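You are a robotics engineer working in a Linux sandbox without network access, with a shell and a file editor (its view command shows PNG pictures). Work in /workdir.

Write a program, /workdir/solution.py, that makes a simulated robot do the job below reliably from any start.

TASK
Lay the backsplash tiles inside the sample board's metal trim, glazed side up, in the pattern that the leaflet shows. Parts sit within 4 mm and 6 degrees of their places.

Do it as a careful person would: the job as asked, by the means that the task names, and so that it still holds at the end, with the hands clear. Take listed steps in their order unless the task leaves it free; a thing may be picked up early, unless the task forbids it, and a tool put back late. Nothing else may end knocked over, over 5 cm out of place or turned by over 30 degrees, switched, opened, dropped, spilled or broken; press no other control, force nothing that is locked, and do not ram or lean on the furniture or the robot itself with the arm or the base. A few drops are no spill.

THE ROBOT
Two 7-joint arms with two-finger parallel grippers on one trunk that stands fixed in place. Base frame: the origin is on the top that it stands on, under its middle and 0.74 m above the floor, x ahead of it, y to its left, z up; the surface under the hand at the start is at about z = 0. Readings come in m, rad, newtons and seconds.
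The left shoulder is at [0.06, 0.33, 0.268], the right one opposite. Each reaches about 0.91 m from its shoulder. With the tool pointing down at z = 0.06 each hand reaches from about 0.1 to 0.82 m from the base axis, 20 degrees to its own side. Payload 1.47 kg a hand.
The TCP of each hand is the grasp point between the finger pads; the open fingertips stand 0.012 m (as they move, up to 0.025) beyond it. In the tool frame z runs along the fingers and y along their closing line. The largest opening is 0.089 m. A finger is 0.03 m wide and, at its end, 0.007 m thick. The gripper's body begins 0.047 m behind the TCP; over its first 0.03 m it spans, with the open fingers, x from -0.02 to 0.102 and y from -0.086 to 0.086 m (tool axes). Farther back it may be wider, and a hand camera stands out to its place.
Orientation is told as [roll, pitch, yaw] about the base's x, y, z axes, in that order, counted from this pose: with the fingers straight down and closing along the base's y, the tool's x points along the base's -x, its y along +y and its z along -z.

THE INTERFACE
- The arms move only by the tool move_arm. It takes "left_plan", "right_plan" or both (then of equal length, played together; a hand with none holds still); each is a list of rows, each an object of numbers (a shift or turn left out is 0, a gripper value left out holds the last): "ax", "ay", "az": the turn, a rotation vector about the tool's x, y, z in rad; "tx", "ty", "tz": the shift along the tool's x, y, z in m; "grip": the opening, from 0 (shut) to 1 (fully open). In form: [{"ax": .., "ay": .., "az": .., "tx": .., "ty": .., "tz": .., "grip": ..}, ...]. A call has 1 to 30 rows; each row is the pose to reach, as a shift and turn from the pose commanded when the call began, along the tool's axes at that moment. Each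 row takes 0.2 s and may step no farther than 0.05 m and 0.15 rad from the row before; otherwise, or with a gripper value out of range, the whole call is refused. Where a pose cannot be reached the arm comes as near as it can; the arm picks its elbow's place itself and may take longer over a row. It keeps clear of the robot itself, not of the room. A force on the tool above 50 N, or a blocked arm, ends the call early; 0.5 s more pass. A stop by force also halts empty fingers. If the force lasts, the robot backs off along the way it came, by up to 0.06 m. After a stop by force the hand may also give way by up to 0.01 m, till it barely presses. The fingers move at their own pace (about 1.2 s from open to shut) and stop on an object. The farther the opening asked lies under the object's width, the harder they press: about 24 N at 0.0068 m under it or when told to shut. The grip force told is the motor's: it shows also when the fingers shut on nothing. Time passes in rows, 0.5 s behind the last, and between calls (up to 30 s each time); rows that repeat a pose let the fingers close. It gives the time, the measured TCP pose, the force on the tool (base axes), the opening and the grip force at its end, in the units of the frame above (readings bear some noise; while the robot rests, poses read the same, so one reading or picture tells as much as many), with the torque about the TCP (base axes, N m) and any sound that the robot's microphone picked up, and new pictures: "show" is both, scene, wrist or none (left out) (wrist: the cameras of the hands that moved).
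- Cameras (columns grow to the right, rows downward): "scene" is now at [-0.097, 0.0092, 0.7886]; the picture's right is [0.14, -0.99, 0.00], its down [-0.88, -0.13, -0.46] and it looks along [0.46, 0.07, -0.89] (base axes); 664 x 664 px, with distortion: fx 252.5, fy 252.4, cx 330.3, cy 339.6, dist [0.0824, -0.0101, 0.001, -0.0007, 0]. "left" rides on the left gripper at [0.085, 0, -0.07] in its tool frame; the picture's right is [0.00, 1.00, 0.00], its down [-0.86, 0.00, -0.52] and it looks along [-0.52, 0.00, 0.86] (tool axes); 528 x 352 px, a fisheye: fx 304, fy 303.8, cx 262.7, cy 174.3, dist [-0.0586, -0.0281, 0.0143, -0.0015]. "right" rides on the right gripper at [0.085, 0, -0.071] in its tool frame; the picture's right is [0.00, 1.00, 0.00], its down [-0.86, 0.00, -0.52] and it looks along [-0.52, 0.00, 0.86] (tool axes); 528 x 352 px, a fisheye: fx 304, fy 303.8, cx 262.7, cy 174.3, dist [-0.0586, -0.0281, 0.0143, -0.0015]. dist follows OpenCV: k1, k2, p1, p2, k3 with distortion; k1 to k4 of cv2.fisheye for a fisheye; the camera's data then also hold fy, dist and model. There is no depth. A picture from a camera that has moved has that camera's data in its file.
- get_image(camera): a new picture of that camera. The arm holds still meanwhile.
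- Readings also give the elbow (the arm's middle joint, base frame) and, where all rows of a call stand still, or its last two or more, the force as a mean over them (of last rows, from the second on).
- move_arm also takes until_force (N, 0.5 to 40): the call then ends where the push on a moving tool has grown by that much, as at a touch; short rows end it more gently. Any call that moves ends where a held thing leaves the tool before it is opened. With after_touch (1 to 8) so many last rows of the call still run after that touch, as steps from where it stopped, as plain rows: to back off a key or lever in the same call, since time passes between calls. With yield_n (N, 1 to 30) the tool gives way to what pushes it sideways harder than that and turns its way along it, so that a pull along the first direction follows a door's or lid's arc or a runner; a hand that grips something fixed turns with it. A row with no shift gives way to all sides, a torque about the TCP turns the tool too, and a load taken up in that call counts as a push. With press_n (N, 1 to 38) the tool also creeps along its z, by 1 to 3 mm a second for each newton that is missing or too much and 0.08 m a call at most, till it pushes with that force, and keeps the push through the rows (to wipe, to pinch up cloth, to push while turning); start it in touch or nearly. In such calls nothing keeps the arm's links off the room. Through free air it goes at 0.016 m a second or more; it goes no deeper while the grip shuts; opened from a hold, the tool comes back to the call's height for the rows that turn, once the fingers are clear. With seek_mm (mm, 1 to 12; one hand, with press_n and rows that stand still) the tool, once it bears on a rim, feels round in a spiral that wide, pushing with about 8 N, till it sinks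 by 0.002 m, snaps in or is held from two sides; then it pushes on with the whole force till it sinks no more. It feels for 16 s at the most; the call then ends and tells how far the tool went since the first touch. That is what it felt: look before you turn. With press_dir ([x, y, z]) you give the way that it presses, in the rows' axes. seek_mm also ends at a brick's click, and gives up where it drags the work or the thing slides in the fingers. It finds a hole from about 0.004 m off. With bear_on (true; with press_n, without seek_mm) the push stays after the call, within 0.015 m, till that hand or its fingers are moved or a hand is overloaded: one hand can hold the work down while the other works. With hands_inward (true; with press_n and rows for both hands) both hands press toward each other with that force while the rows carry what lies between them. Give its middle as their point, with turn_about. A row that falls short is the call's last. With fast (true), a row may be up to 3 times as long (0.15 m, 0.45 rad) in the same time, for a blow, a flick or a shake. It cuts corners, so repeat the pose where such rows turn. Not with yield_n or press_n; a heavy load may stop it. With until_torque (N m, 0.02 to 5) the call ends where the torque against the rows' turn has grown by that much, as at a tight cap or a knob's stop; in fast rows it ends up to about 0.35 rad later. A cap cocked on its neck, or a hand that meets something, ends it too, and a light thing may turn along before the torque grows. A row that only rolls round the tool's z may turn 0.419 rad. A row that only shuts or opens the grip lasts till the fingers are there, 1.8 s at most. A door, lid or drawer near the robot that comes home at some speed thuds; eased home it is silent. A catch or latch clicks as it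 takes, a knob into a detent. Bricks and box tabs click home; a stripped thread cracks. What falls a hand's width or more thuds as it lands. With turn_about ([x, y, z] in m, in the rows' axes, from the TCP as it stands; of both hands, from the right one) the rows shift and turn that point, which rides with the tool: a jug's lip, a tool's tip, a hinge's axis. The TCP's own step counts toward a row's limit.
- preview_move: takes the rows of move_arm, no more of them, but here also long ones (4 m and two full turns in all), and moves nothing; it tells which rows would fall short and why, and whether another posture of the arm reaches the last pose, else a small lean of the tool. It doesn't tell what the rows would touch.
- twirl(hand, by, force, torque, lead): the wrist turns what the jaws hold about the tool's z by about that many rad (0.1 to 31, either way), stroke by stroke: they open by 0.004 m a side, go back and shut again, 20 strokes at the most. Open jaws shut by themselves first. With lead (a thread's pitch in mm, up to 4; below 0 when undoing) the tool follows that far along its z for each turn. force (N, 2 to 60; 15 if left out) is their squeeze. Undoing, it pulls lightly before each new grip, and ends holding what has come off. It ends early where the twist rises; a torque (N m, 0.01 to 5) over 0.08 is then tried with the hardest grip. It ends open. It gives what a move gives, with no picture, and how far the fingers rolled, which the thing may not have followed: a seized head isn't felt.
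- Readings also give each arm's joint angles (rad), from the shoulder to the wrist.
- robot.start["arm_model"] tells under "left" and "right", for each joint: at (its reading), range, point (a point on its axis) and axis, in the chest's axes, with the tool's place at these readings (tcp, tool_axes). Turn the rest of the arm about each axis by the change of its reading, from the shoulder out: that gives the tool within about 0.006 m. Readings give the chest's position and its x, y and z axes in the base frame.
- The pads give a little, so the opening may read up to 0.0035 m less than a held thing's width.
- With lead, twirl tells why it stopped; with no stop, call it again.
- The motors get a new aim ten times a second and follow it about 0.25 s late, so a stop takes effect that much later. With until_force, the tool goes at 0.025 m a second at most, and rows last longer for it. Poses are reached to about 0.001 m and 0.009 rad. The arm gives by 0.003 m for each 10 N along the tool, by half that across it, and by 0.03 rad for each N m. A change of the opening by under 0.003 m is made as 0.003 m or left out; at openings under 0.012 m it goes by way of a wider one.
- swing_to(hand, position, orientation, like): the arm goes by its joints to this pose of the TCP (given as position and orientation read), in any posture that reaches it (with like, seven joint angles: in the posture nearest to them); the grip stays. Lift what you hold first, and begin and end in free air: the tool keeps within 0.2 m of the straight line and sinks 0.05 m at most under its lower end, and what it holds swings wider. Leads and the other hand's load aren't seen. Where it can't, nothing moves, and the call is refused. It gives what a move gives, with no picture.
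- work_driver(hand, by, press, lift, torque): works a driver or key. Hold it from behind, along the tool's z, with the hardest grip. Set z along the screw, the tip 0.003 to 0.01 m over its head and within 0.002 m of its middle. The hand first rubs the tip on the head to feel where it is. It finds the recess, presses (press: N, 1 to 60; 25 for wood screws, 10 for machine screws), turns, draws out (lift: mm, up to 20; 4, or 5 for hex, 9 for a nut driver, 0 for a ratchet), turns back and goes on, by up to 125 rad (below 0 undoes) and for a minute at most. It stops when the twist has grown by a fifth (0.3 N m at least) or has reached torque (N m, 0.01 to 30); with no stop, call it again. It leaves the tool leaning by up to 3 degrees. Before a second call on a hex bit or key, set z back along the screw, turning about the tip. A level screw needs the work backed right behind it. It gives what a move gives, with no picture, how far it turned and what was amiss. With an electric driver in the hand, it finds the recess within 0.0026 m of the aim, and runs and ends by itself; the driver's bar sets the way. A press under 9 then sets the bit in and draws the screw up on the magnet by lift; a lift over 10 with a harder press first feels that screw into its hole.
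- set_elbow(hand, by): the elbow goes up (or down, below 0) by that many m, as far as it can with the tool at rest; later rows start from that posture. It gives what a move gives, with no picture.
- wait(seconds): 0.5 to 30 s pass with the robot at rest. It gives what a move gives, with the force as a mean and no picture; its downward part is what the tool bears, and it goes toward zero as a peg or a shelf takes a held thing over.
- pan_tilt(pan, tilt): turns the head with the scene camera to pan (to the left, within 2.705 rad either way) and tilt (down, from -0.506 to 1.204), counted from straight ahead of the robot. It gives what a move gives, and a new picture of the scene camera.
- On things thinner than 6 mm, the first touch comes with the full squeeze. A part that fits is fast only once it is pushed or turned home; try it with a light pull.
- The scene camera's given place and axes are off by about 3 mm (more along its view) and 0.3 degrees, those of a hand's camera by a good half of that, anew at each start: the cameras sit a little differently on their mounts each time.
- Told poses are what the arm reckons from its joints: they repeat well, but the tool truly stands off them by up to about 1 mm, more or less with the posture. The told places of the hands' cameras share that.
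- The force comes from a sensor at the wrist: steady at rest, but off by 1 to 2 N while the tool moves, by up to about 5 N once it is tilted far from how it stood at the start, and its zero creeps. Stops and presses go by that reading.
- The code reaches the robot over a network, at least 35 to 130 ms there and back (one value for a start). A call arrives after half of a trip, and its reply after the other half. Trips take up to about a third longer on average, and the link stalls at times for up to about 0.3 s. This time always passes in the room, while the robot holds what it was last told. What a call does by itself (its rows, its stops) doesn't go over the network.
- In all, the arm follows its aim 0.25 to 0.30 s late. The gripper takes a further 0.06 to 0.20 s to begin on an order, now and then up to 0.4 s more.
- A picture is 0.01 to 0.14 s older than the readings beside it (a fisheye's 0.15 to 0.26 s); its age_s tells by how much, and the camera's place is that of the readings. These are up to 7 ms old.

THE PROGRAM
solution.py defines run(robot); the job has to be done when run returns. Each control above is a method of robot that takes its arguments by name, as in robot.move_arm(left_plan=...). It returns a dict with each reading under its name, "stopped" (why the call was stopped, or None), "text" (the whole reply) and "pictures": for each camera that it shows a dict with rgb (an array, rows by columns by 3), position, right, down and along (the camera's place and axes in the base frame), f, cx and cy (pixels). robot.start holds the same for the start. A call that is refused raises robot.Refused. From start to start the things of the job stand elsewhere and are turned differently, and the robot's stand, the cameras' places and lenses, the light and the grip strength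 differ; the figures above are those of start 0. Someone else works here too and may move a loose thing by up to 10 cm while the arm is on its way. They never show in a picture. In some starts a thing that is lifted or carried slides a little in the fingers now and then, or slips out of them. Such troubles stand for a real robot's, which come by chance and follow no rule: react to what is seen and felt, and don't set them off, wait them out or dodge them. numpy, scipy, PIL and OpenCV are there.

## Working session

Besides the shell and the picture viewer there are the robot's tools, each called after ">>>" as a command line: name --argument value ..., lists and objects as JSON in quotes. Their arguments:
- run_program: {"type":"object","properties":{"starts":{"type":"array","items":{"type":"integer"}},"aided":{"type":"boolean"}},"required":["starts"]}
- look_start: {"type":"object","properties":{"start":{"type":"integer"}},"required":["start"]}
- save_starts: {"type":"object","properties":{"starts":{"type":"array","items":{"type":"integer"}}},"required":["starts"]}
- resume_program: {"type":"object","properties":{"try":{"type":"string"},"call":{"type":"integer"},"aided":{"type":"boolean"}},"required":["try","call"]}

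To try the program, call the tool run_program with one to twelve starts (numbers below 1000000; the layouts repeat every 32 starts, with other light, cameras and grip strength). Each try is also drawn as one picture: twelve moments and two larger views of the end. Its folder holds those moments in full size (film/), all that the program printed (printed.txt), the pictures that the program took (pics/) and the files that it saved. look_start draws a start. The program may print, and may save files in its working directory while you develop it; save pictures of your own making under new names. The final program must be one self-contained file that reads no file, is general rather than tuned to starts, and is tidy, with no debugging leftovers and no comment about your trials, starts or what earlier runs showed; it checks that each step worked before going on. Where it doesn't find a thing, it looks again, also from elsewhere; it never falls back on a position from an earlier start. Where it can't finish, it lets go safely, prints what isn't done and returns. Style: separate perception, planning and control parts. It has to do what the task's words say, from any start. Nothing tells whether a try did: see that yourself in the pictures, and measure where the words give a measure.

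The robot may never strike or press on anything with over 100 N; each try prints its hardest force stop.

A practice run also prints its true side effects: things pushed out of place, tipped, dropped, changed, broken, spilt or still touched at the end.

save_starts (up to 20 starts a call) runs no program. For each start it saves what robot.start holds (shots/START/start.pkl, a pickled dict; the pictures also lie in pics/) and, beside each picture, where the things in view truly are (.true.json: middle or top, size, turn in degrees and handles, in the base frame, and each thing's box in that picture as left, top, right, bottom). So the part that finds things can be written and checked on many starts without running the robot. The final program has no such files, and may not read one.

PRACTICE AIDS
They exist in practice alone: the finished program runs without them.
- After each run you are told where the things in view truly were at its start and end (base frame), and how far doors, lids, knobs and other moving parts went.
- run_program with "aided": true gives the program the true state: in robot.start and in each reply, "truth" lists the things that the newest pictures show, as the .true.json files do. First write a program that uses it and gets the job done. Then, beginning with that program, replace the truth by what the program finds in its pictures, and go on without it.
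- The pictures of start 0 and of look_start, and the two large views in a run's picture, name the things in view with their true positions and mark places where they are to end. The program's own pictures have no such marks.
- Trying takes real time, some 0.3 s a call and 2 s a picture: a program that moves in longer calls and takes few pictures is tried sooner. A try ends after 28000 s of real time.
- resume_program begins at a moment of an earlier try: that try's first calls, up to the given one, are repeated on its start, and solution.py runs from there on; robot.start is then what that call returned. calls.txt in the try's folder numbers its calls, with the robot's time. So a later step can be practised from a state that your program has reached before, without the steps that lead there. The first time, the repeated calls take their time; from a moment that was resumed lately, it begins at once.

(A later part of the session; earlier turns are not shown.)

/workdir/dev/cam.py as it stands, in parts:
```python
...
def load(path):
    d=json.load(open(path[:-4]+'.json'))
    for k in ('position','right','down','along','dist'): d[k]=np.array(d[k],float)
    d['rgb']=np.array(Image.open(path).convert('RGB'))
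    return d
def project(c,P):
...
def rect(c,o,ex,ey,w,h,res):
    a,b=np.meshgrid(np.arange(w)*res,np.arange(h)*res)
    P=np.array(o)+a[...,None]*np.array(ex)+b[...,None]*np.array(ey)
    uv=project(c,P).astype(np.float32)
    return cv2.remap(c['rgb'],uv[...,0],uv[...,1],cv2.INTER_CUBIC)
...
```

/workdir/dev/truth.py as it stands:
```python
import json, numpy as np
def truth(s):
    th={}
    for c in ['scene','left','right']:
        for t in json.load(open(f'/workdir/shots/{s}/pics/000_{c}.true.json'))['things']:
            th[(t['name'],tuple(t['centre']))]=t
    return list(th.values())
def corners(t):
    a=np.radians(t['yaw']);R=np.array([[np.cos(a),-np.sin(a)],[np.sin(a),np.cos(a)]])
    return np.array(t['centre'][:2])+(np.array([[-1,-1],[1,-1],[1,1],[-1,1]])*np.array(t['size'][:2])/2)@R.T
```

View /workdir/pics/z.png

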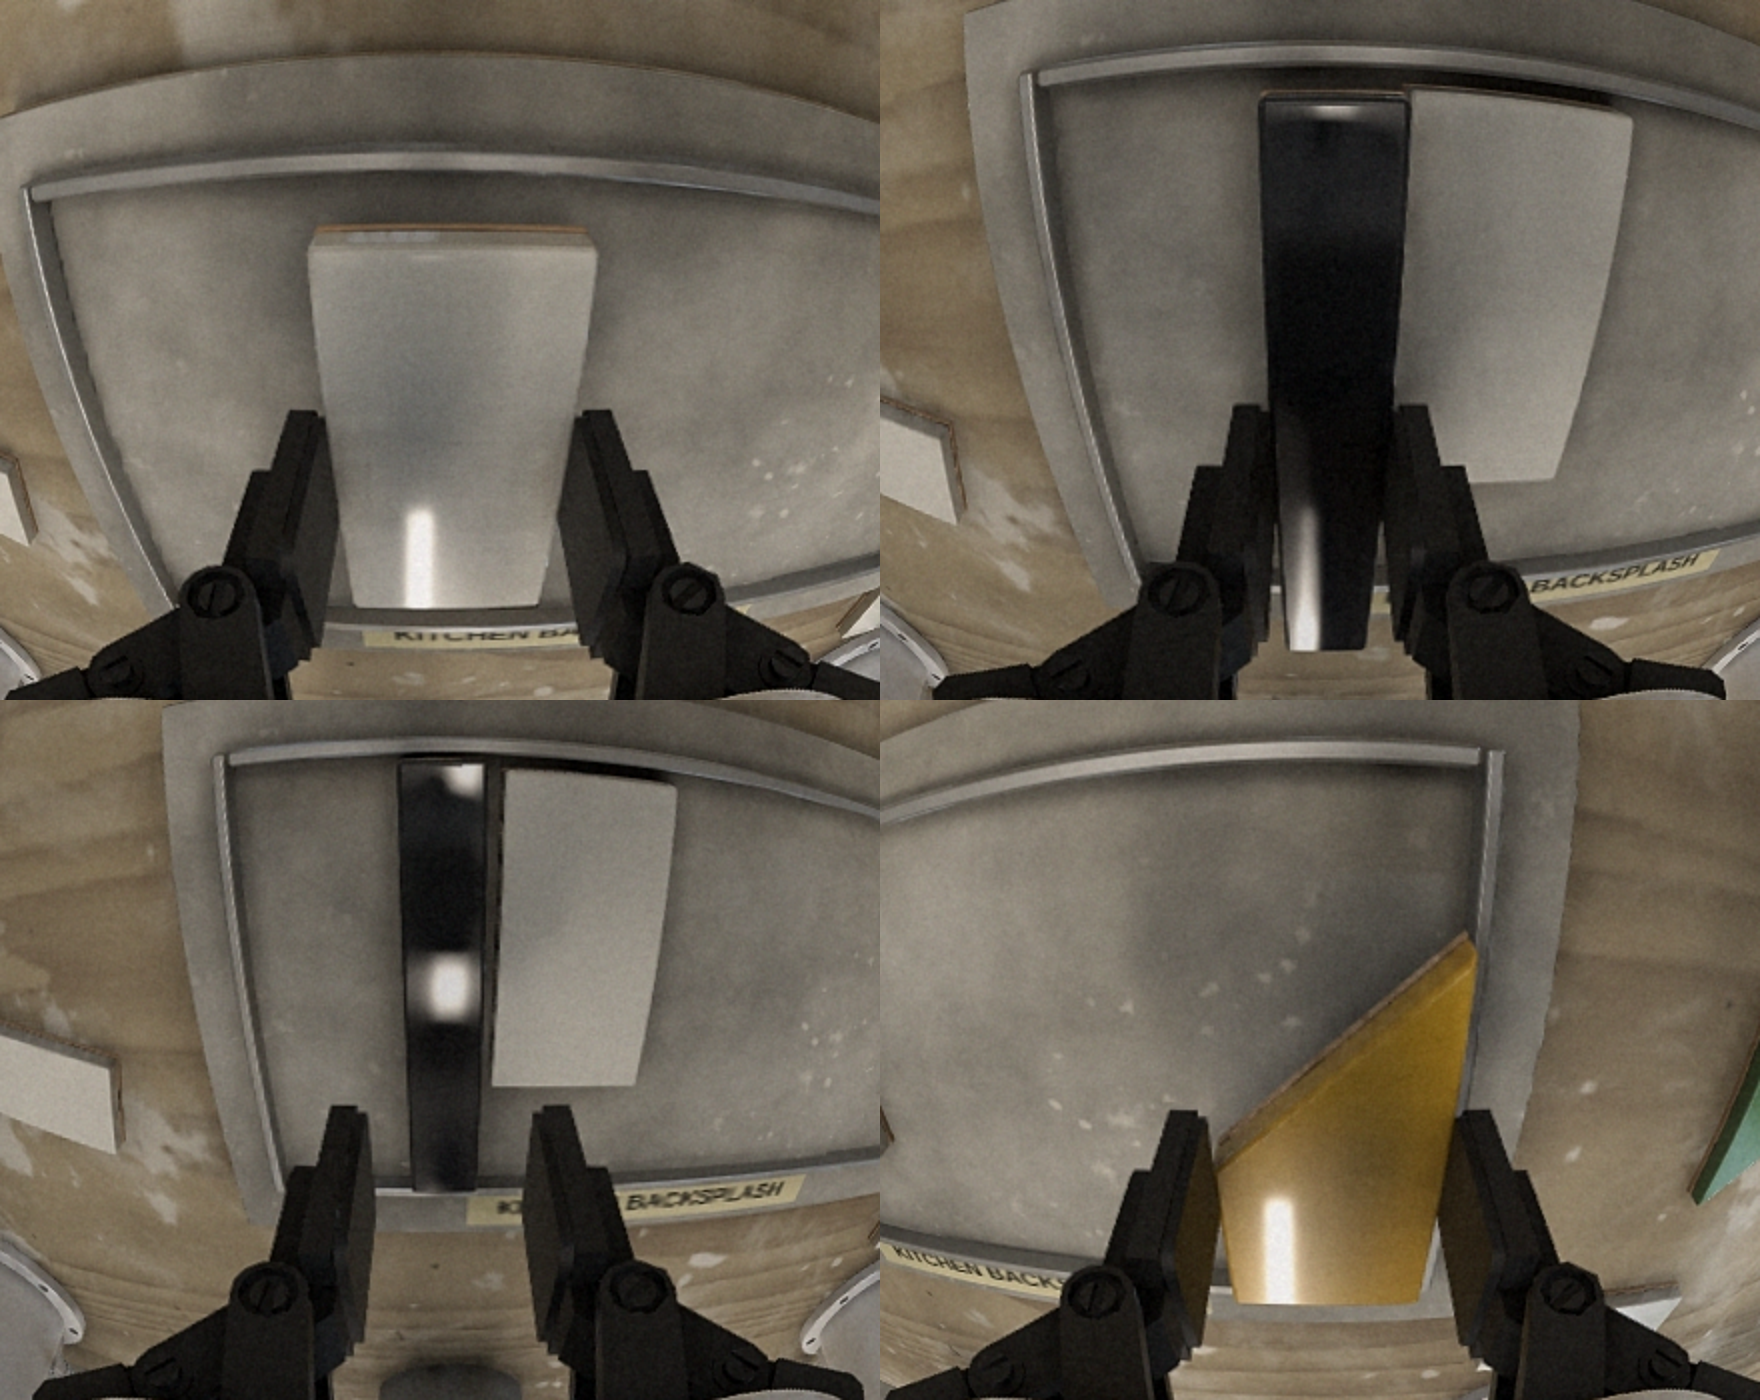

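```bash
cd /workdir/dev
cat > col.py <<'EOF'
from truth import *
from cam import *
import pickle, collections
np.set_printoptions(precision=2,suppress=True)
D=collections.defaultdict(list)
def feat(c): 
    l=np.log(c+4.0); return np.stack([l.mean(-1),l[...,0]-l[...,1],l[...,2]-l[...,1]],-1)
for s in range(16):
    d=pickle.load(open(f'../shots/{s}/start.pkl','rb'))
    for cn in ('scene','left','right'):
        c=d['pictures'][cn]; im=cv2.GaussianBlur(c['rgb'],(0,0),0.8).astype(float);H,W=im.shape[:2]
        def samp(P):
            uv=project(c,P); ok=(uv[:,0]>5)&(uv[:,0]<W-5)&(uv[:,1]>5)&(uv[:,1]<(H-5 if cn=='scene' else 215)); uv=uv[ok].round().astype(int); return feat(im[uv[:,1],uv[:,0]])
        g=np.mgrid[0.1:0.55:0.01,-0.4:0.5:0.01].reshape(2,-1).T; F=samp(np.c_[g,0*g[:,0]])
        F=F[(F[:,2]<np.percentile(F[:,2],50))]
        ref=np.median(F,0); D['ref '+cn[:1]].append(ref)
        for t in truth(s):
            if t['name']=='leaflet': continue
            a=np.radians(t['yaw']);R=np.array([[np.cos(a),-np.sin(a)],[np.sin(a),np.cos(a)]])
            def at(pts,z): return samp(np.c_[np.array(t['centre'][:2])+np.array(pts)@R.T,np.full(len(pts),z)])
            if 'board' in t['name']:
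                for n,pts in (('floor',[[x,y] for x in(-.1,0,.1) for y in (-.03,.03)]),('margin',[[-.165,0],[.165,0],[0,.095]]),('label',[[x,-0.09] for x in np.linspace(-.06,.06,9)])):
                    f=at(pts,0.02)
                    if len(f)>2: D[n].append(np.median(f,0)-ref)
                continue
            pts=[[0.017*i,0.017*j] for i in(-1,1) for j in (-1,1)] if 'flower' in t['name'] else [[0,0],[0.005,0],[-0.003,0.01],[0.003,-0.01]]
            f=at(pts,0.012)
            if len(f)==4:
                f=np.median(f,0)-ref; n=t['name']
                if 'angled' in n: n='green' if f[1]<-0.2 else 'yellow' if f[2]<-0.3 else 'ang?'
                D[n].append(f)
for k,v in D.items():
    v=np.array(v);print(k,len(v));print(np.percentile(v,[2,10,50,90,98],axis=0).T)
EOF
python3 col.py; python3 -c "
from cam import *
import glob
F=sorted(glob.glob('../keep/exp2/*right.png'))[1:]
G=sorted(glob.glob('../keep/leaf0/*right.png'))[1:]
a=rect(load(F[20]),[0.52,-0.37,0.012],[0,-1,0],[-1,0,0],420,600,0.0002)
c=load(G[10]);th=np.radians(178);ex=np.array([np.cos(th),np.sin(th),0]);ey=np.array([-ex[1],ex[0],0])
b=rect(c,np.array([0.276,0.047,0.02])-0.19*ex+0.12*ey,ex,-ey,950,600,0.0004)
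Image.fromarray(np.hstack([a,b])).save('../pics/z.png')
"
```

```text
ref s 16
[[ 4.78  4.81  4.86  4.94  4.95]
 [ 0.04  0.08  0.11  0.13  0.13]
 [-0.23 -0.22 -0.2  -0.16 -0.14]]
floor 39
[[ 0.16  0.18  0.21  0.24  0.26]
 [-0.08 -0.08 -0.07 -0.07 -0.06]
 [ 0.11  0.12  0.13  0.14  0.14]]
margin 28
[[ 0.06  0.07  0.13  0.18  0.21]
 [-0.08 -0.08 -0.07 -0.07 -0.06]
 [ 0.11  0.11  0.12  0.13  0.15]]
label 28
[[-0.1  -0.06  0.08  0.27  0.32]
 [-0.06 -0.06 -0.05 -0.04 -0.03]
 [-0.06 -0.04 -0.01  0.02  0.05]]
green 40
[[-0.35 -0.33 -0.25 -0.16 -0.12]
 [-0.48 -0.47 -0.44 -0.41 -0.37]
 [-0.18 -0.18 -0.16 -0.12 -0.1 ]]
yellow 70
[[-0.21 -0.18 -0.09  0.03  0.1 ]
 [ 0.11  0.11  0.12  0.13  0.14]
 [-0.96 -0.94 -0.76 -0.63 -0.44]]
liner tile 59
[[-1.34 -1.27 -1.06 -0.67  0.11]
 [-0.19 -0.12 -0.08 -0.04 -0.03]
 [ 0.07  0.12  0.17  0.22  0.31]]
mini subway tile 143
[[ 0.3   0.39  0.45  0.53  0.58]
 [-0.1  -0.09 -0.08 -0.07 -0.07]
 [ 0.12  0.13  0.15  0.16  0.19]]
flower tile 44
[[-0.46 -0.42 -0.32  0.27  0.43]
 [-0.53 -0.45 -0.36 -0.12 -0.11]
 [ 0.24  0.26  0.57  0.65  0.68]]
ang? 7
[[ 0.13  0.21  0.34  0.65  0.67]
 [-0.11 -0.1  -0.07  0.07  0.08]
 [-0.25 -0.25  0.15  0.18  0.18]]
ref l 16
[[ 4.68  4.71  4.81  4.93  4.98]
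 [ 0.08  0.1   0.12  0.15  0.17]
 [-0.24 -0.24 -0.22 -0.18 -0.16]]
ref r 16
[[ 4.65  4.73  4.84  4.96  4.99]
 [ 0.06  0.1   0.13  0.15  0.16]
 [-0.24 -0.24 -0.21 -0.18 -0.13]]
```

View /workdir/pics/z.png

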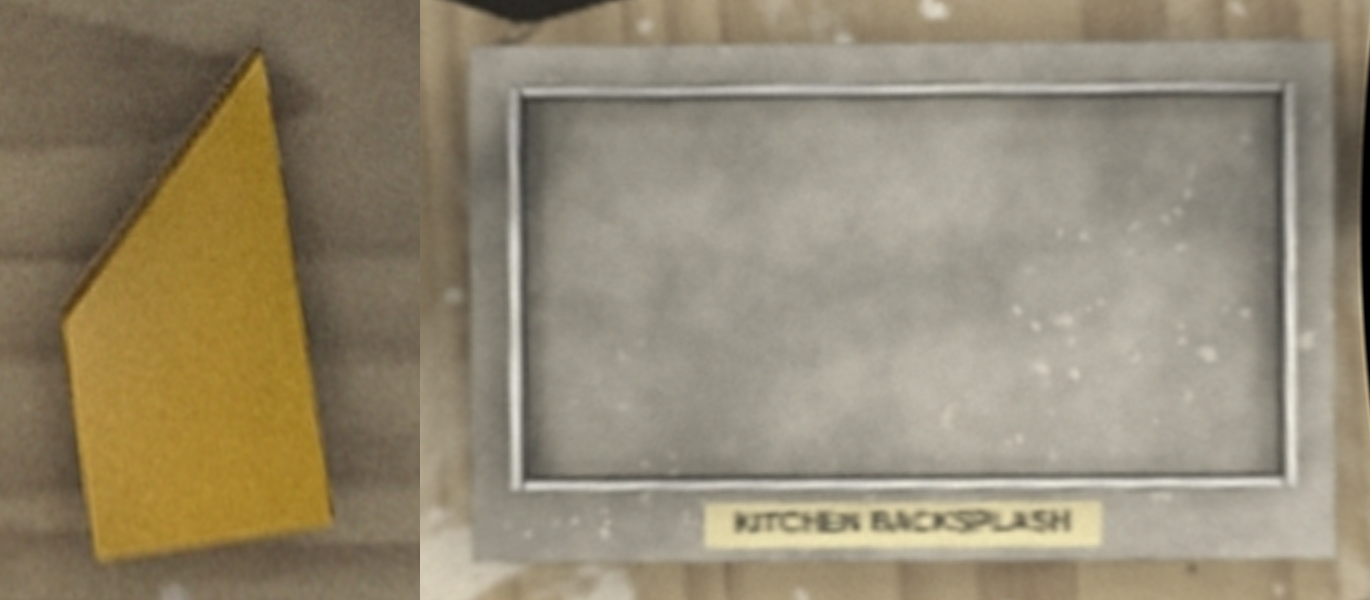

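```bash
cd /workdir/dev
cat > p1_model.py <<'EOF'
"""Lays the backsplash tiles into the sample board, in the leaflet's pattern and order.

Parts: the job's geometry, perception (pictures to poses), planning (poses to
grasps and paths) and control (moving the arms and checking each step).
Lengths are in m, angles in rad, poses are 4 x 4 matrices in the base frame.
"""
from collections import namedtuple
from dataclasses import dataclass

import cv2
import numpy as np
from scipy.ndimage import gaussian_filter1d, map_coordinates
from scipy.optimize import linprog
from scipy.spatial.transform import Rotation

# ----------------------------------------------------------------------------
# Geometry of the job and of the robot
# ----------------------------------------------------------------------------


def box(x0, y0, x1, y1):
    return np.array([[x0, y0], [x1, y0], [x1, y1], [x0, y1]])


# A tile's frame lies on its glazed face, with y along its length.
THICKNESS = 0.012
GLAZE_DEPTH = 0.009
ANGLED = np.array([[-0.0245, -0.0491], [0.0245, -0.0491], [0.0245, 0.0491], [-0.0245, 0.0001]])
Kind = namedtuple("Kind", "outline width grip_at symmetry")
KINDS = {
    "green": Kind(ANGLED, 0.049, -0.0155, 1),
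    "yellow": Kind(ANGLED, 0.049, -0.0155, 1),
    "liner": Kind(box(-0.012, -0.0745, 0.012, 0.0745), 0.024, 0.0, 2),
    "white": Kind(box(-0.0245, -0.0495, 0.0245, 0.0495), 0.049, 0.0, 2),
    "flower": Kind(box(-0.0245, -0.0245, 0.0245, 0.0245), 0.049, 0.0, 4),
}

# The board's frame lies on the table under the middle of the trim, the label toward -y.
PLATE = box(-0.175, -0.110, 0.175, 0.100)
TRIM_INSIDE = box(-0.151, -0.076, 0.151, 0.076)
TRIM_OUTSIDE = box(-0.155, -0.080, 0.155, 0.080)
LABEL = box(-0.080, -0.105, 0.080, -0.087)
PLATE_TOP = 0.020
TRIM_TOP = 0.029
LAID_TOP = PLATE_TOP + THICKNESS

# The leaflet's steps in their order. "snug" is a small shift that saves play for later tiles.
Slot = namedtuple("Slot", "kind x y yaw snug")
PATTERN = [
    Slot("green", -0.125, -0.0254, 0.0, (0.0, -0.0012)),
    Slot("yellow", -0.125, 0.0254, np.pi, (-0.0008, 0.0005)),
    Slot("liner", -0.0875, 0.0, 0.0, (-0.0010, 0.0)),
    Slot("white", -0.050, 0.025, 0.0, (-0.0012, 0.0010)),
    Slot("white", -0.025, -0.050, np.pi / 2, (-0.0012, -0.0008)),
    Slot("flower", 0.0, 0.0, 0.0, (-0.0012, -0.0008)),
    Slot("white", 0.025, 0.050, np.pi / 2, (-0.0014, 0.0010)),
    Slot("white", 0.050, -0.025, 0.0, (-0.0014, 0.0)),
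    Slot("liner", 0.0875, 0.0, 0.0, (-0.0017, 0.0)),
    Slot("yellow", 0.125, -0.0254, 0.0, (0.0007, -0.0012)),
    Slot("green", 0.125, 0.0254, np.pi, (0.0, 0.0)),
]

# The leaflet's frame lies in the middle of its foot: x to the reader's right, y away from them.
LEAFLET_WIDTH = 0.42
LEAFLET_LENGTH = 0.30
LEAFLET_LEAN = np.radians(30)
LEAFLET_PLAN_AT = (0.139, 0.048)
LEAFLET_PLAN_SCALE = 0.315

# How far the fingertips stand beyond the TCP, by opening.
TIP_OPENINGS = [0.0, 0.024, 0.036, 0.049, 0.055, 0.062, 0.076, 0.089]
TIP_REACHES = [0.0244, 0.0252, 0.0245, 0.0231, 0.0220, 0.0207, 0.0169, 0.0122]
FULL_OPENING = 0.089
TOOL_DOWN = np.diag([-1.0, 1.0, -1.0])


def tip_reach(opening):
    return float(np.interp(opening, TIP_OPENINGS, TIP_REACHES))


def frame(position=(0, 0, 0), turn=(0, 0, 0)):
    """The pose with this position and this rotation (a rotation vector or a matrix)."""
    pose = np.eye(4)
    pose[:3, :3] = turn if np.ndim(turn) == 2 else Rotation.from_rotvec(turn).as_matrix()
    pose[:3, 3] = position
    return pose


def flat(x, y, z=0.0, yaw=0.0):
    return frame((x, y, z), (0, 0, yaw))


def inverse(pose):
    return frame(-pose[:3, :3].T @ pose[:3, 3], pose[:3, :3].T)


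def shifted(pose, shift):
    return frame(pose[:3, 3] + shift, pose[:3, :3])


def apply(pose, points):
    return np.asarray(points) @ pose[:3, :3].T + pose[:3, 3]


def at_height(outline, z):
    return np.column_stack([outline, np.full(len(outline), z)])


def footprint(pose, outline):
    return apply(pose, at_height(outline, 0.0))[:, :2]


def yaw_of(pose):
    return float(np.arctan2(pose[1, 0], pose[0, 0]))


def tilt_of(pose):
    return float(np.arccos(min(1.0, abs(pose[2, 2]))))


def wrap(angle, period=2 * np.pi):
    return (angle + period / 2) % period - period / 2


def distance(a, b):
    return float(np.linalg.norm(a[:2, 3] - b[:2, 3]))


def sides(outline):
    """Start, end and outward normal of each side of a counter-clockwise outline."""
    ends = np.roll(outline, -1, axis=0)
    along = ends - outline
    along /= np.linalg.norm(along, axis=1, keepdims=True)
    return outline, ends, np.column_stack([along[:, 1], -along[:, 0]])


def outside_by(outline, points):
    """How far points lie outside a convex outline (below 0: inside)."""
    starts, _, normals = sides(outline)
    return (points[..., :2] @ normals.T - (starts * normals).sum(axis=1)).max(axis=-1)


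def gap_between(a, b):
    """Width of the best separating strip between convex outlines (below 0: they overlap)."""
    def one_way(p, q):
        starts, _, normals = sides(p)
        return ((q @ normals.T).min(axis=0) - (starts * normals).sum(axis=1)).max()
    return float(max(one_way(a, b), one_way(b, a)))


def rim_points(outline, step):
    return np.vstack([np.linspace(a, b, int(np.linalg.norm(b - a) / step) + 1, endpoint=False)
                      for a, b, _ in zip(*sides(outline))])


def area_points(outline, step, inset=0.0):
    low, high = outline.min(axis=0) + step / 2, outline.max(axis=0)
    grid = np.mgrid[low[0]:high[0]:step, low[1]:high[1]:step].reshape(2, -1).T
    return grid[outside_by(outline, grid) < -inset]


def slot_pose(slot, shift=(0.0, 0.0)):
    return flat(slot.x + shift[0], slot.y + shift[1], LAID_TOP, slot.yaw)


@dataclass(eq=False)
class Tile:
    kind: str
    pose: np.ndarray
    quality: float = 1.0
    pixel: float = 0.0
    failures: int = 0

    @property
    def outline(self):
        return footprint(self.pose, KINDS[self.kind].outline)

    @property
    def corners(self):
        outline = KINDS[self.kind].outline
        return apply(self.pose, np.vstack([at_height(outline, 0.0), at_height(outline, -THICKNESS)]))


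EOF
cat > p2a_core.py <<'EOF'
# ----------------------------------------------------------------------------
# Perception: pictures and edge fitting
# ----------------------------------------------------------------------------


class View:
    """A picture with its camera model and a mask of what hides the table in it."""

    def __init__(self, picture, mount=np.eye(4)):
        self.rgb = np.asarray(picture["rgb"], np.float32)
        axes = np.column_stack([picture[name] for name in ("right", "down", "along")])
        self.told = frame(picture["position"], Rotation.from_matrix(axes).as_matrix())
        self.pose = self.told @ mount
        self.focal = np.array([picture["f"], picture.get("fy", picture["f"])])
        self.centre = np.array([picture["cx"], picture["cy"]])
        self.dist = np.asarray(picture.get("dist", np.zeros(5)), float)
        self.fisheye = picture.get("model") == "fisheye"
        red, green, blue = cv2.split(self.rgb)
        self.channels = [(red + green + blue) / 3, 0.9 * (red - green), 0.9 * (blue - green)]
        self.hidden = np.zeros(self.rgb.shape[:2], np.uint8)
        if self.fisheye:
            rows, columns = np.indices(self.hidden.shape)
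            self.hidden[np.hypot(columns - self.centre[0], rows - self.centre[1]) > 292] = 1
        self.wood = np.zeros(3)

    @property
    def origin(self):
        return self.pose[:3, 3]

    def pixel_size(self, point):
        return float(np.linalg.norm(point - self.origin) / self.focal[0])

    def project(self, points, pose=None):
        x, y, z = np.moveaxis(apply(inverse(self.pose if pose is None else pose), points), -1, 0)
        k = self.dist
        if self.fisheye:
            radius = np.hypot(x, y) + 1e-12
            angle = np.minimum(np.arctan2(radius, z), 1.5)
            a2 = angle * angle
            gain = angle * (1 + a2 * (k[0] + a2 * (k[1] + a2 * (k[2] + a2 * k[3])))) / radius
            u, v = x * gain, y * gain
        else:
            z = np.maximum(z, np.hypot(x, y) / 2.2 + 1e-9)
            x, y = x / z, y / z
            r2 = x * x + y * y
            gain = 1 + r2 * (k[0] + r2 * (k[1] + r2 * k[4]))
            u = x * gain + 2 * k[2] * x * y + k[3] * (r2 + 2 * x * x)
            v = y * gain + k[2] * (r2 + 2 * y * y) + 2 * k[3] * x * y
        return np.stack([u, v], axis=-1) * self.focal + self.centre

    def cover(self, mask, corners, grow=0):
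        """Marks the convex body with these corners in a mask."""
        corners = np.asarray(corners)
        between = np.concatenate([corners[:, None] * t + corners[None] * (1 - t) for t in (0.25, 0.5, 1.0)])
        pixels = self.project(between.reshape(-1, 3)).round().astype(np.int32)
        hull = cv2.convexHull(pixels)
        cv2.fillConvexPoly(mask, hull, 1)
        if grow:
            cv2.polylines(mask, [hull], True, 1, 2 * grow)

    def hide_fingers(self, tool, opening):
        tip, half = tip_reach(opening), opening / 2
        for sign in (-1, 1):
            levels = ((tip, 0.0, 0.008), (tip - 0.06, 0.0, 0.024))
            finger = [(x, sign * (half + y), z) for z, *ys in levels for y in ys for x in (-0.016, 0.016)]
            levels = ((tip - 0.04, half, half + 0.022), (-0.06, min(half, 0.02), half + 0.06))
            link = [(x, sign * y, z) for z, *ys in levels for y in ys for x in (-0.016, 0.018)]
            self.cover(self.hidden, apply(tool, finger), 3)
            self.cover(self.hidden, apply(tool, link), 3)
        self.hidden[-12:] = 1

    def sees(self, pixels, mask=None, border=3):
        mask = self.hidden if mask is None else mask
        height, width = mask.shape
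        column, row = np.moveaxis(np.round(pixels).astype(int), -1, 0)
        inside = (column >= border) & (column < width - border) & (row >= border) & (row < height - border)
        return inside & (mask[row.clip(0, height - 1), column.clip(0, width - 1)] == 0)

    def colours(self, points):
        """Lightness, redness and blueness against the table's wood, and which points are in sight."""
        pixels = self.project(points)
        where = pixels.reshape(-1, pixels.shape[-2], 2).astype(np.float32)
        rgb = cv2.remap(cv2.GaussianBlur(self.rgb, (0, 0), 0.7), where, None, cv2.INTER_LINEAR)
        red, green, blue = np.moveaxis(np.log(rgb + 4).reshape(*pixels.shape[:-1], 3), -1, 0)
        colour = np.stack([(red + green + blue) / 3, red - green, blue - green], axis=-1)
        return (colour - self.wood).astype(np.float32), self.sees(pixels)


# A straight edge of a model. "inward" points across it into the face that it bounds, "facing" is
# the normal of a wall that must be in sight, "brighter" is +1 or -1 where the face's shade is known.
Edge = namedtuple("Edge", "start end inward facing brighter weight")
Fit = namedtuple("Fit", "pose mount support quality spread")


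def outline_edges(outline, z, brighter=0, weight=1.0, hole=False):
    return [Edge(np.append(a, z), np.append(b, z), np.append(n if hole else -n, 0), None, brighter, weight)
            for a, b, n in zip(*sides(outline))]


def wall_edges(outline, z, weight):
    return [Edge(np.append(a, z), np.append(b, z), np.array([0, 0, 1.0]), np.append(n, 0), 0, weight)
            for a, b, n in zip(*sides(outline))]


def tile_edges(kind):
    outline = KINDS[kind].outline
    edges = outline_edges(outline, 0.0, {"white": 1, "liner": -1}.get(kind, 0))
    return edges + wall_edges(outline, -GLAZE_DEPTH, 0.5) + wall_edges(outline, -THICKNESS, 0.3)


BOARD_EDGES = (outline_edges(TRIM_OUTSIDE, TRIM_TOP, 1) + outline_edges(TRIM_INSIDE, TRIM_TOP, 1, hole=True)
               + outline_edges(PLATE, PLATE_TOP, 0, 0.6) + outline_edges(LABEL, PLATE_TOP, 0, 0.6))


class EdgeSamples:
    """Points along a model's edges in one view, each with the picture's steps across it."""

    STEP = 0.5

    def __init__(self, view, camera, mask, edges, pose, window):
        self.view = view
        eye = apply(inverse(pose), camera[:3, 3])
        rows = []
        for number, edge in enumerate(edges):
            if edge.facing is not None and (eye - edge.start) @ edge.facing < 0.002:
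                continue
            length = np.linalg.norm(edge.end - edge.start)
            spacing = 7 * np.linalg.norm(eye - (edge.start + edge.end) / 2) / view.focal[0]
            count = int(np.clip(length / spacing, 3, 40))
            along = (edge.end - edge.start) / length
            rows += [(*(edge.start + along * s), *along, *edge.inward, number, edge.brighter, edge.weight)
                     for s in (np.arange(count) + 1.0) * length / (count + 1)]
        rows = np.array(rows)
        self.total = np.bincount(rows[:, 9].astype(int), minlength=len(edges))
        pixels, ahead, inside = (view.project(apply(pose, rows[:, :3] + 1e-4 * d), camera)
                                 for d in (0.0, rows[:, 3:6], rows[:, 6:9]))
        tangent = (ahead - pixels) / (np.linalg.norm(ahead - pixels, axis=1, keepdims=True) + 1e-12)
        normal = tangent[:, ::-1] * [1, -1]
        normal *= np.where(((inside - pixels) * normal).sum(axis=1, keepdims=True) < 0, -1, 1)
        keep = view.sees(pixels, mask, border=4)
        rows, tangent = rows[keep], tangent[keep]
        self.points, self.pixels, self.normal = rows[:, :3], pixels[keep], normal[keep]
        self.edge, self.weight = rows[:, 9].astype(int), rows[:, 11]
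        self.offsets, self.strengths = self._steps(tangent, rows[:, 10], window)

    def _steps(self, tangent, brighter, window):
        across = np.arange(-window - 3, window + 3.01, self.STEP)
        grid = (self.pixels[:, None, None] + across[None, :, None, None] * self.normal[:, None, None]
                + np.arange(-3, 3.1)[None, None, :, None] * tangent[:, None, None])
        profiles = np.array([map_coordinates(channel, [grid[..., 1], grid[..., 0]], order=1, mode="nearest")
                             for channel in self.view.channels]).mean(axis=-1)
        slopes = gaussian_filter1d(profiles, 0.6 / self.STEP, axis=-1, order=1) / self.STEP
        size = np.sqrt((slopes ** 2).sum(axis=0))
        before, peak, after = size[:, :-2], size[:, 1:-1], size[:, 2:]
        offsets = across[1:-1] + self.STEP * 0.5 * (before - after) / np.minimum(before - 2 * peak + after, -1e-6)
        contrast = peak / (profiles[0][:, 1:-1] + 30)
        contrast *= np.where(slopes[0][:, 1:-1] * brighter[:, None] < -0.5 * peak, 0.3, 1.0)
        strengths = contrast ** 2 / (contrast ** 2 + 0.028 ** 2) * (1 + contrast.clip(0, 0.2)) / 1.2
        strengths *= (peak > before) & (peak >= after)
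        best = np.argsort(-strengths, axis=1)[:, :int(3 + window / 2)]
        return np.take_along_axis(offsets, best, 1), np.take_along_axis(strengths, best, 1)

    def shifts(self, pose, camera):
        """How far the points move across their edges, in pixels, under other poses."""
        return ((self.view.project(apply(pose, self.points), camera) - self.pixels) * self.normal).sum(axis=1)

    def match(self, shifts, width):
        """For shifted points: how well each meets a step, and how far off that step is."""
        misses = self.offsets - shifts[:, None]
        scores = self.strengths * np.exp(-0.5 * (misses / width) ** 2)
        best = scores.argmax(axis=1)[:, None]
        return np.take_along_axis(scores, best, 1)[:, 0], np.take_along_axis(misses, best, 1)[:, 0]


class EdgeFitter:
    """Fits a model's pose, and on request the camera's mount, to the edges in some views.

    The twelve parameters are a shift and a turn of the model, then of the camera, each in its own
    frame. "sigma" tells how well each is known beforehand; 0 keeps it fixed.
    """

    def __init__(self, views, edges, pose, sigma, blockers=()):
        self.views, self.edges, self.start = views, edges, pose
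        self.sigma = np.pad(np.asarray(sigma, float), (0, 12 - len(sigma)))
        self.values = np.zeros(12)
        self.masks = [view.hidden.copy() for view in views]
        for view, mask in zip(views, self.masks):
            for corners in blockers:
                view.cover(mask, corners)

    def _poses(self, values):
        return self.start @ frame(values[:3], values[3:6]), frame(values[6:9], values[9:])

    def _sample(self, window):
        pose, mount = self._poses(self.values)
        return [EdgeSamples(view, view.pose @ mount, mask, self.edges, pose, window)
                for view, mask in zip(self.views, self.masks)]

    def _shifts(self, samples, values):
        pose, mount = self._poses(values)
        return [s.shifts(pose, s.view.pose @ mount) for s in samples]

    def _jacobian(self, samples, free):
        here = np.concatenate(self._shifts(samples, self.values))
        return np.column_stack([(np.concatenate(self._shifts(samples, self.values + 1e-5 * np.eye(12)[i])) - here)
                                / 1e-5 for i in free])

    def search(self, reach):
        """Tries a grid of poses within the reach of up to three parameters, coarse to fine."""
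        free = np.flatnonzero(reach)
        reach = np.asarray(reach, float)[free]
        for _ in range(4):
            samples = self._sample(1)
            if sum(len(s.points) for s in samples) < 6:
                break
            jacobian = self._jacobian(samples, free)
            travel = np.percentile(np.abs(jacobian), 85, axis=0) * reach
            counts = np.ceil(travel / 0.9).clip(1, 8).astype(int)
            width = max(0.9, float((travel / counts).max()) * 0.8)
            window = int(min(40, np.abs(jacobian * reach).sum(axis=1).max() + 2))
            samples = self._sample(window)
            bins = np.arange(-window, window + 0.01, 0.5)
            table = np.vstack([(s.strengths[:, None] * np.exp(-0.5 * (
                (s.offsets[:, None] - bins[None, :, None]) / width) ** 2)).max(axis=2) * s.weight[:, None]
                for s in samples]).astype(np.float32)
            grid = np.stack(np.meshgrid(*[np.linspace(-r, r, 2 * n + 1) for r, n in zip(reach, counts)]), -1)
            grid = grid.reshape(-1, len(free))
            index = np.rint((grid @ jacobian.T + window) * 2).astype(int).clip(0, len(bins) - 1)
            scores = table[np.arange(len(table)), index].sum(axis=1)
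            scores *= 1 - 0.02 * ((grid / reach) ** 2).sum(axis=1)
            self.values[free] += grid[scores.argmax()]
            if width <= 1.0:
                break
            reach = reach / counts * 1.5
        return self

    def refine(self, widths=(1.5, 1.0, 0.7)):
        """Robust least squares on the nearest steps."""
        free = np.flatnonzero(self.sigma)
        prior = np.diag(self.sigma[free] ** -2)
        information = prior
        for width in widths:
            samples = self._sample(int(2 * width) + 2)
            jacobian = self._jacobian(samples, free)
            for _ in range(4):
                matches = [s.match(d, width) for s, d in zip(samples, self._shifts(samples, self.values))]
                scores, misses = np.concatenate(matches, axis=1)
                weights = scores * np.concatenate([s.weight for s in samples]) / 0.8 ** 2
                information = jacobian.T @ (jacobian * weights[:, None]) + prior
                self.values[free] += np.linalg.solve(
                    information, jacobian.T @ (weights * misses) - prior @ self.values[free])
        return self._result(samples, free, information)

    def _result(self, samples, free, information):
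        scores = np.concatenate([s.match(d, 1.0)[0] for s, d in zip(samples, self._shifts(samples, self.values))])
        edge = np.concatenate([s.edge for s in samples])
        weight = np.concatenate([s.weight for s in samples])
        seen = np.bincount(edge, minlength=len(self.edges))
        support = np.bincount(edge, scores, len(self.edges)) / np.maximum(seen, 1)
        support[seen < np.maximum(2, 0.15 * sum(s.total for s in samples))] = np.nan
        main = weight >= 0.6
        spread = np.zeros(12)
        spread[free] = np.sqrt(np.diag(np.linalg.inv(information)))
        quality = float(scores[main].mean()) if main.sum() >= 6 else 0.0
        return Fit(*self._poses(self.values), support, quality, spread)


EOF
cat > build.sh <<'EOF'
#!/bin/bash
cd /workdir/dev; cat p[0-9]*.py > sol.py
[ "$1" = "go" ] && cp sol.py ../solution.py
python3 -m pyflakes sol.py 2>/dev/null; true
EOF
chmod +x build.sh; ./build.sh
cat > tl.py <<'EOF'
from sol import *
import sol, glob, pickle, json
from cam import load
from truth import truth
from PIL import Image
np.set_printoptions(precision=2,suppress=True,linewidth=160)
CAM_IN_TOOL=frame((0.085,0,-0.0705),np.array([[0,1,0],[-0.856,0,-0.517],[-0.517,0,0.856]]).T)
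def wview(f,opening=0.0887,mount=np.eye(4)):
    v=View(load(f) if isinstance(f,str) else f,mount); v.tool=v.told@inverse(CAM_IN_TOOL); v.hide_fingers(v.tool,opening); return v
def draw(v,items,scale=2,mount=np.eye(4),mask=True):
    im=cv2.resize(v.rgb.astype(np.uint8),None,fx=scale,fy=scale,interpolation=cv2.INTER_CUBIC)
    if mask:
        cs,_=cv2.findContours(cv2.resize(v.hidden,None,fx=scale,fy=scale,interpolation=cv2.INTER_NEAREST),cv2.RETR_LIST,cv2.CHAIN_APPROX_NONE); cv2.drawContours(im,cs,-1,(0,90,255),1)
    for edges,pose in items:
        s=EdgeSamples(v,v.pose@mount,v.hidden,edges,pose,2)
        sc,_=s.match(np.zeros(len(s.points)),1.0)
        for p,q in zip(s.pixels,sc):
            x,y=np.round((p+0.5)*scale-0.5).astype(int); cv2.circle(im,(int(x),int(y)),1,(0,255,0) if q>0.4 else (255,0,0),-1)
    return im
def save(ims,cols=2,name='z'):
    h=max(i.shape[0] for i in ims);w=max(i.shape[1] for i in ims)
    W=np.zeros((h*((len(ims)+cols-1)//cols),w*cols,3),np.uint8)
    for k,i in enumerate(ims): W[(k//cols)*h:(k//cols)*h+i.shape[0],(k%cols)*w:(k%cols)*w+i.shape[1]]=i
    Image.fromarray(W).save(f'/workdir/pics/{name}.png')
def desc(p): return '(%.1f %.1f %.1f | %.2f tilt %.2f)'%(*(p[:3,3]*1000),np.degrees(yaw_of(p)),np.degrees(tilt_of(p)))
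def mdesc(m): return str(m[:3,3]*1000)+str(np.degrees(Rotation.from_matrix(m[:3,:3]).as_rotvec()))
def edge_res(views,edges,fit):
    R={}
    for v in views:
        s=EdgeSamples(v,v.pose@fit.mount,v.hidden,edges,fit.pose,4)
        if not len(s.points): continue
        sc,mi=s.match(np.zeros(len(s.points)),1.5)
        inw=np.array([edges[e].inward for e in s.edge])
        g=((v.project(apply(fit.pose,s.points+1e-3*inw),v.pose@fit.mount)-s.pixels)*s.normal).sum(1)
        for e in set(s.edge):
            k=(s.edge==e)&(sc>0.3)
            if k.sum()>3: R.setdefault(int(e),[]).append(round(float(np.median(mi[k]/g[k])),2))
    return dict(sorted(R.items()))
EOF
cat > t1.py <<'EOF'
from tl import *
G=sorted(glob.glob('../keep/leaf0/*right.png'))[1:]
P=sorted(glob.glob('../keep/probe0/*right.png'))[1:]
V=[wview(f) for f in G[10:14]]+[wview(P[0]),wview(P[4],0.049),wview(P[8],0),wview(P[9],0),wview(P[12],0),wview(P[13],0)]
pose=flat(0.276,0.047,0,np.radians(178))@flat(0,0.005)
f=EdgeFitter(V[:1],BOARD_EDGES,pose,[.01,.01,0.005,0,0,.05]).search([.008,.008,0,0,0,.04]).refine((3,2,1.5,1,.7))
print(desc(f.pose),f.quality,f.support)
pose=f.pose.copy();pose[2,3]=0
f=EdgeFitter(V,BOARD_EDGES,pose,[.01,.01,0,0,0,.05,.003,.003,.004,.005,.005,.005]).refine((5,4,3,2,1.5,1,.7))
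print(desc(f.pose),mdesc(f.mount),f.quality,f.support,f.spread*1000)
for k,v in edge_res(V,BOARD_EDGES,f).items(): print(k,v)
save([draw(V[i],[(BOARD_EDGES,f.pose)],mount=f.mount) for i in (0,3,5,8)])
EOF
time python3 t1.py
```

```text
(273.1 41.8 -4.6 | 178.34 tilt 0.00) 0.8026349327691019 [0.8  0.9  0.8  0.94 0.98 0.98 0.91 0.98 0.69 0.8  0.5  0.64 0.78 0.69 0.82 0.77]
(272.7 43.8 0.0 | 178.28 tilt 0.00) [ 0.48 -1.7  -5.3 ][-0.28  0.22 -0.  ] 0.5859769606830224 [0.39 0.82 0.46 0.65 0.83 0.87 0.65 0.75 0.54 0.61 0.44 0.44 0.58 0.56 0.6  0.45] [0.26 2.55 0.   0.   0.   0.38 2.55 0.21 0.12 0.34 0.32 0.46]
0 [0.72, 1.36, 0.83, 0.59, -0.24, 1.15, -0.13, 0.6]
1 [-0.06, 0.07]
2 [-0.06, 1.06, 0.46, 2.1, 0.05, 0.69, 0.07, -0.71, 0.63]
3 [-0.66, 0.24, -0.31, -0.57, 0.14]
4 [0.02, -0.61, 0.03, 0.53, -0.75, -0.39, 0.31, 0.18, -0.19, 0.08]
5 [-0.2, 0.04]
6 [0.81, 0.43, 1.08, -0.78, 0.84, 0.29, -2.22, 0.23, 0.65]
7 [0.51, 0.06, 1.76, -1.02, -0.85, -0.27]
8 [-0.42, 0.11, -0.71, -0.57, 0.04, -0.37, 0.97, -0.11, -0.8, -1.35]
9 [0.02, 0.33]
10 [0.84, 1.12, 0.38, 0.99, 0.68, 1.21, 0.26, 1.59, 1.16, 0.59]
11 [-0.41, 0.16, 2.64, 2.26, 0.02]
12 [-0.3, 0.1, -0.87, -0.42, -0.31, -0.69, 2.9, 0.35, -0.91, -2.09]
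13 [-0.55, -0.5, 0.09]
14 [-0.19, -0.37, 0.47, 0.1, -0.0, 0.43, 3.46, -0.55, 0.8]
15 [-0.14]
real	0m3.123s
user	0m3.027s
sys	0m0.235s
```

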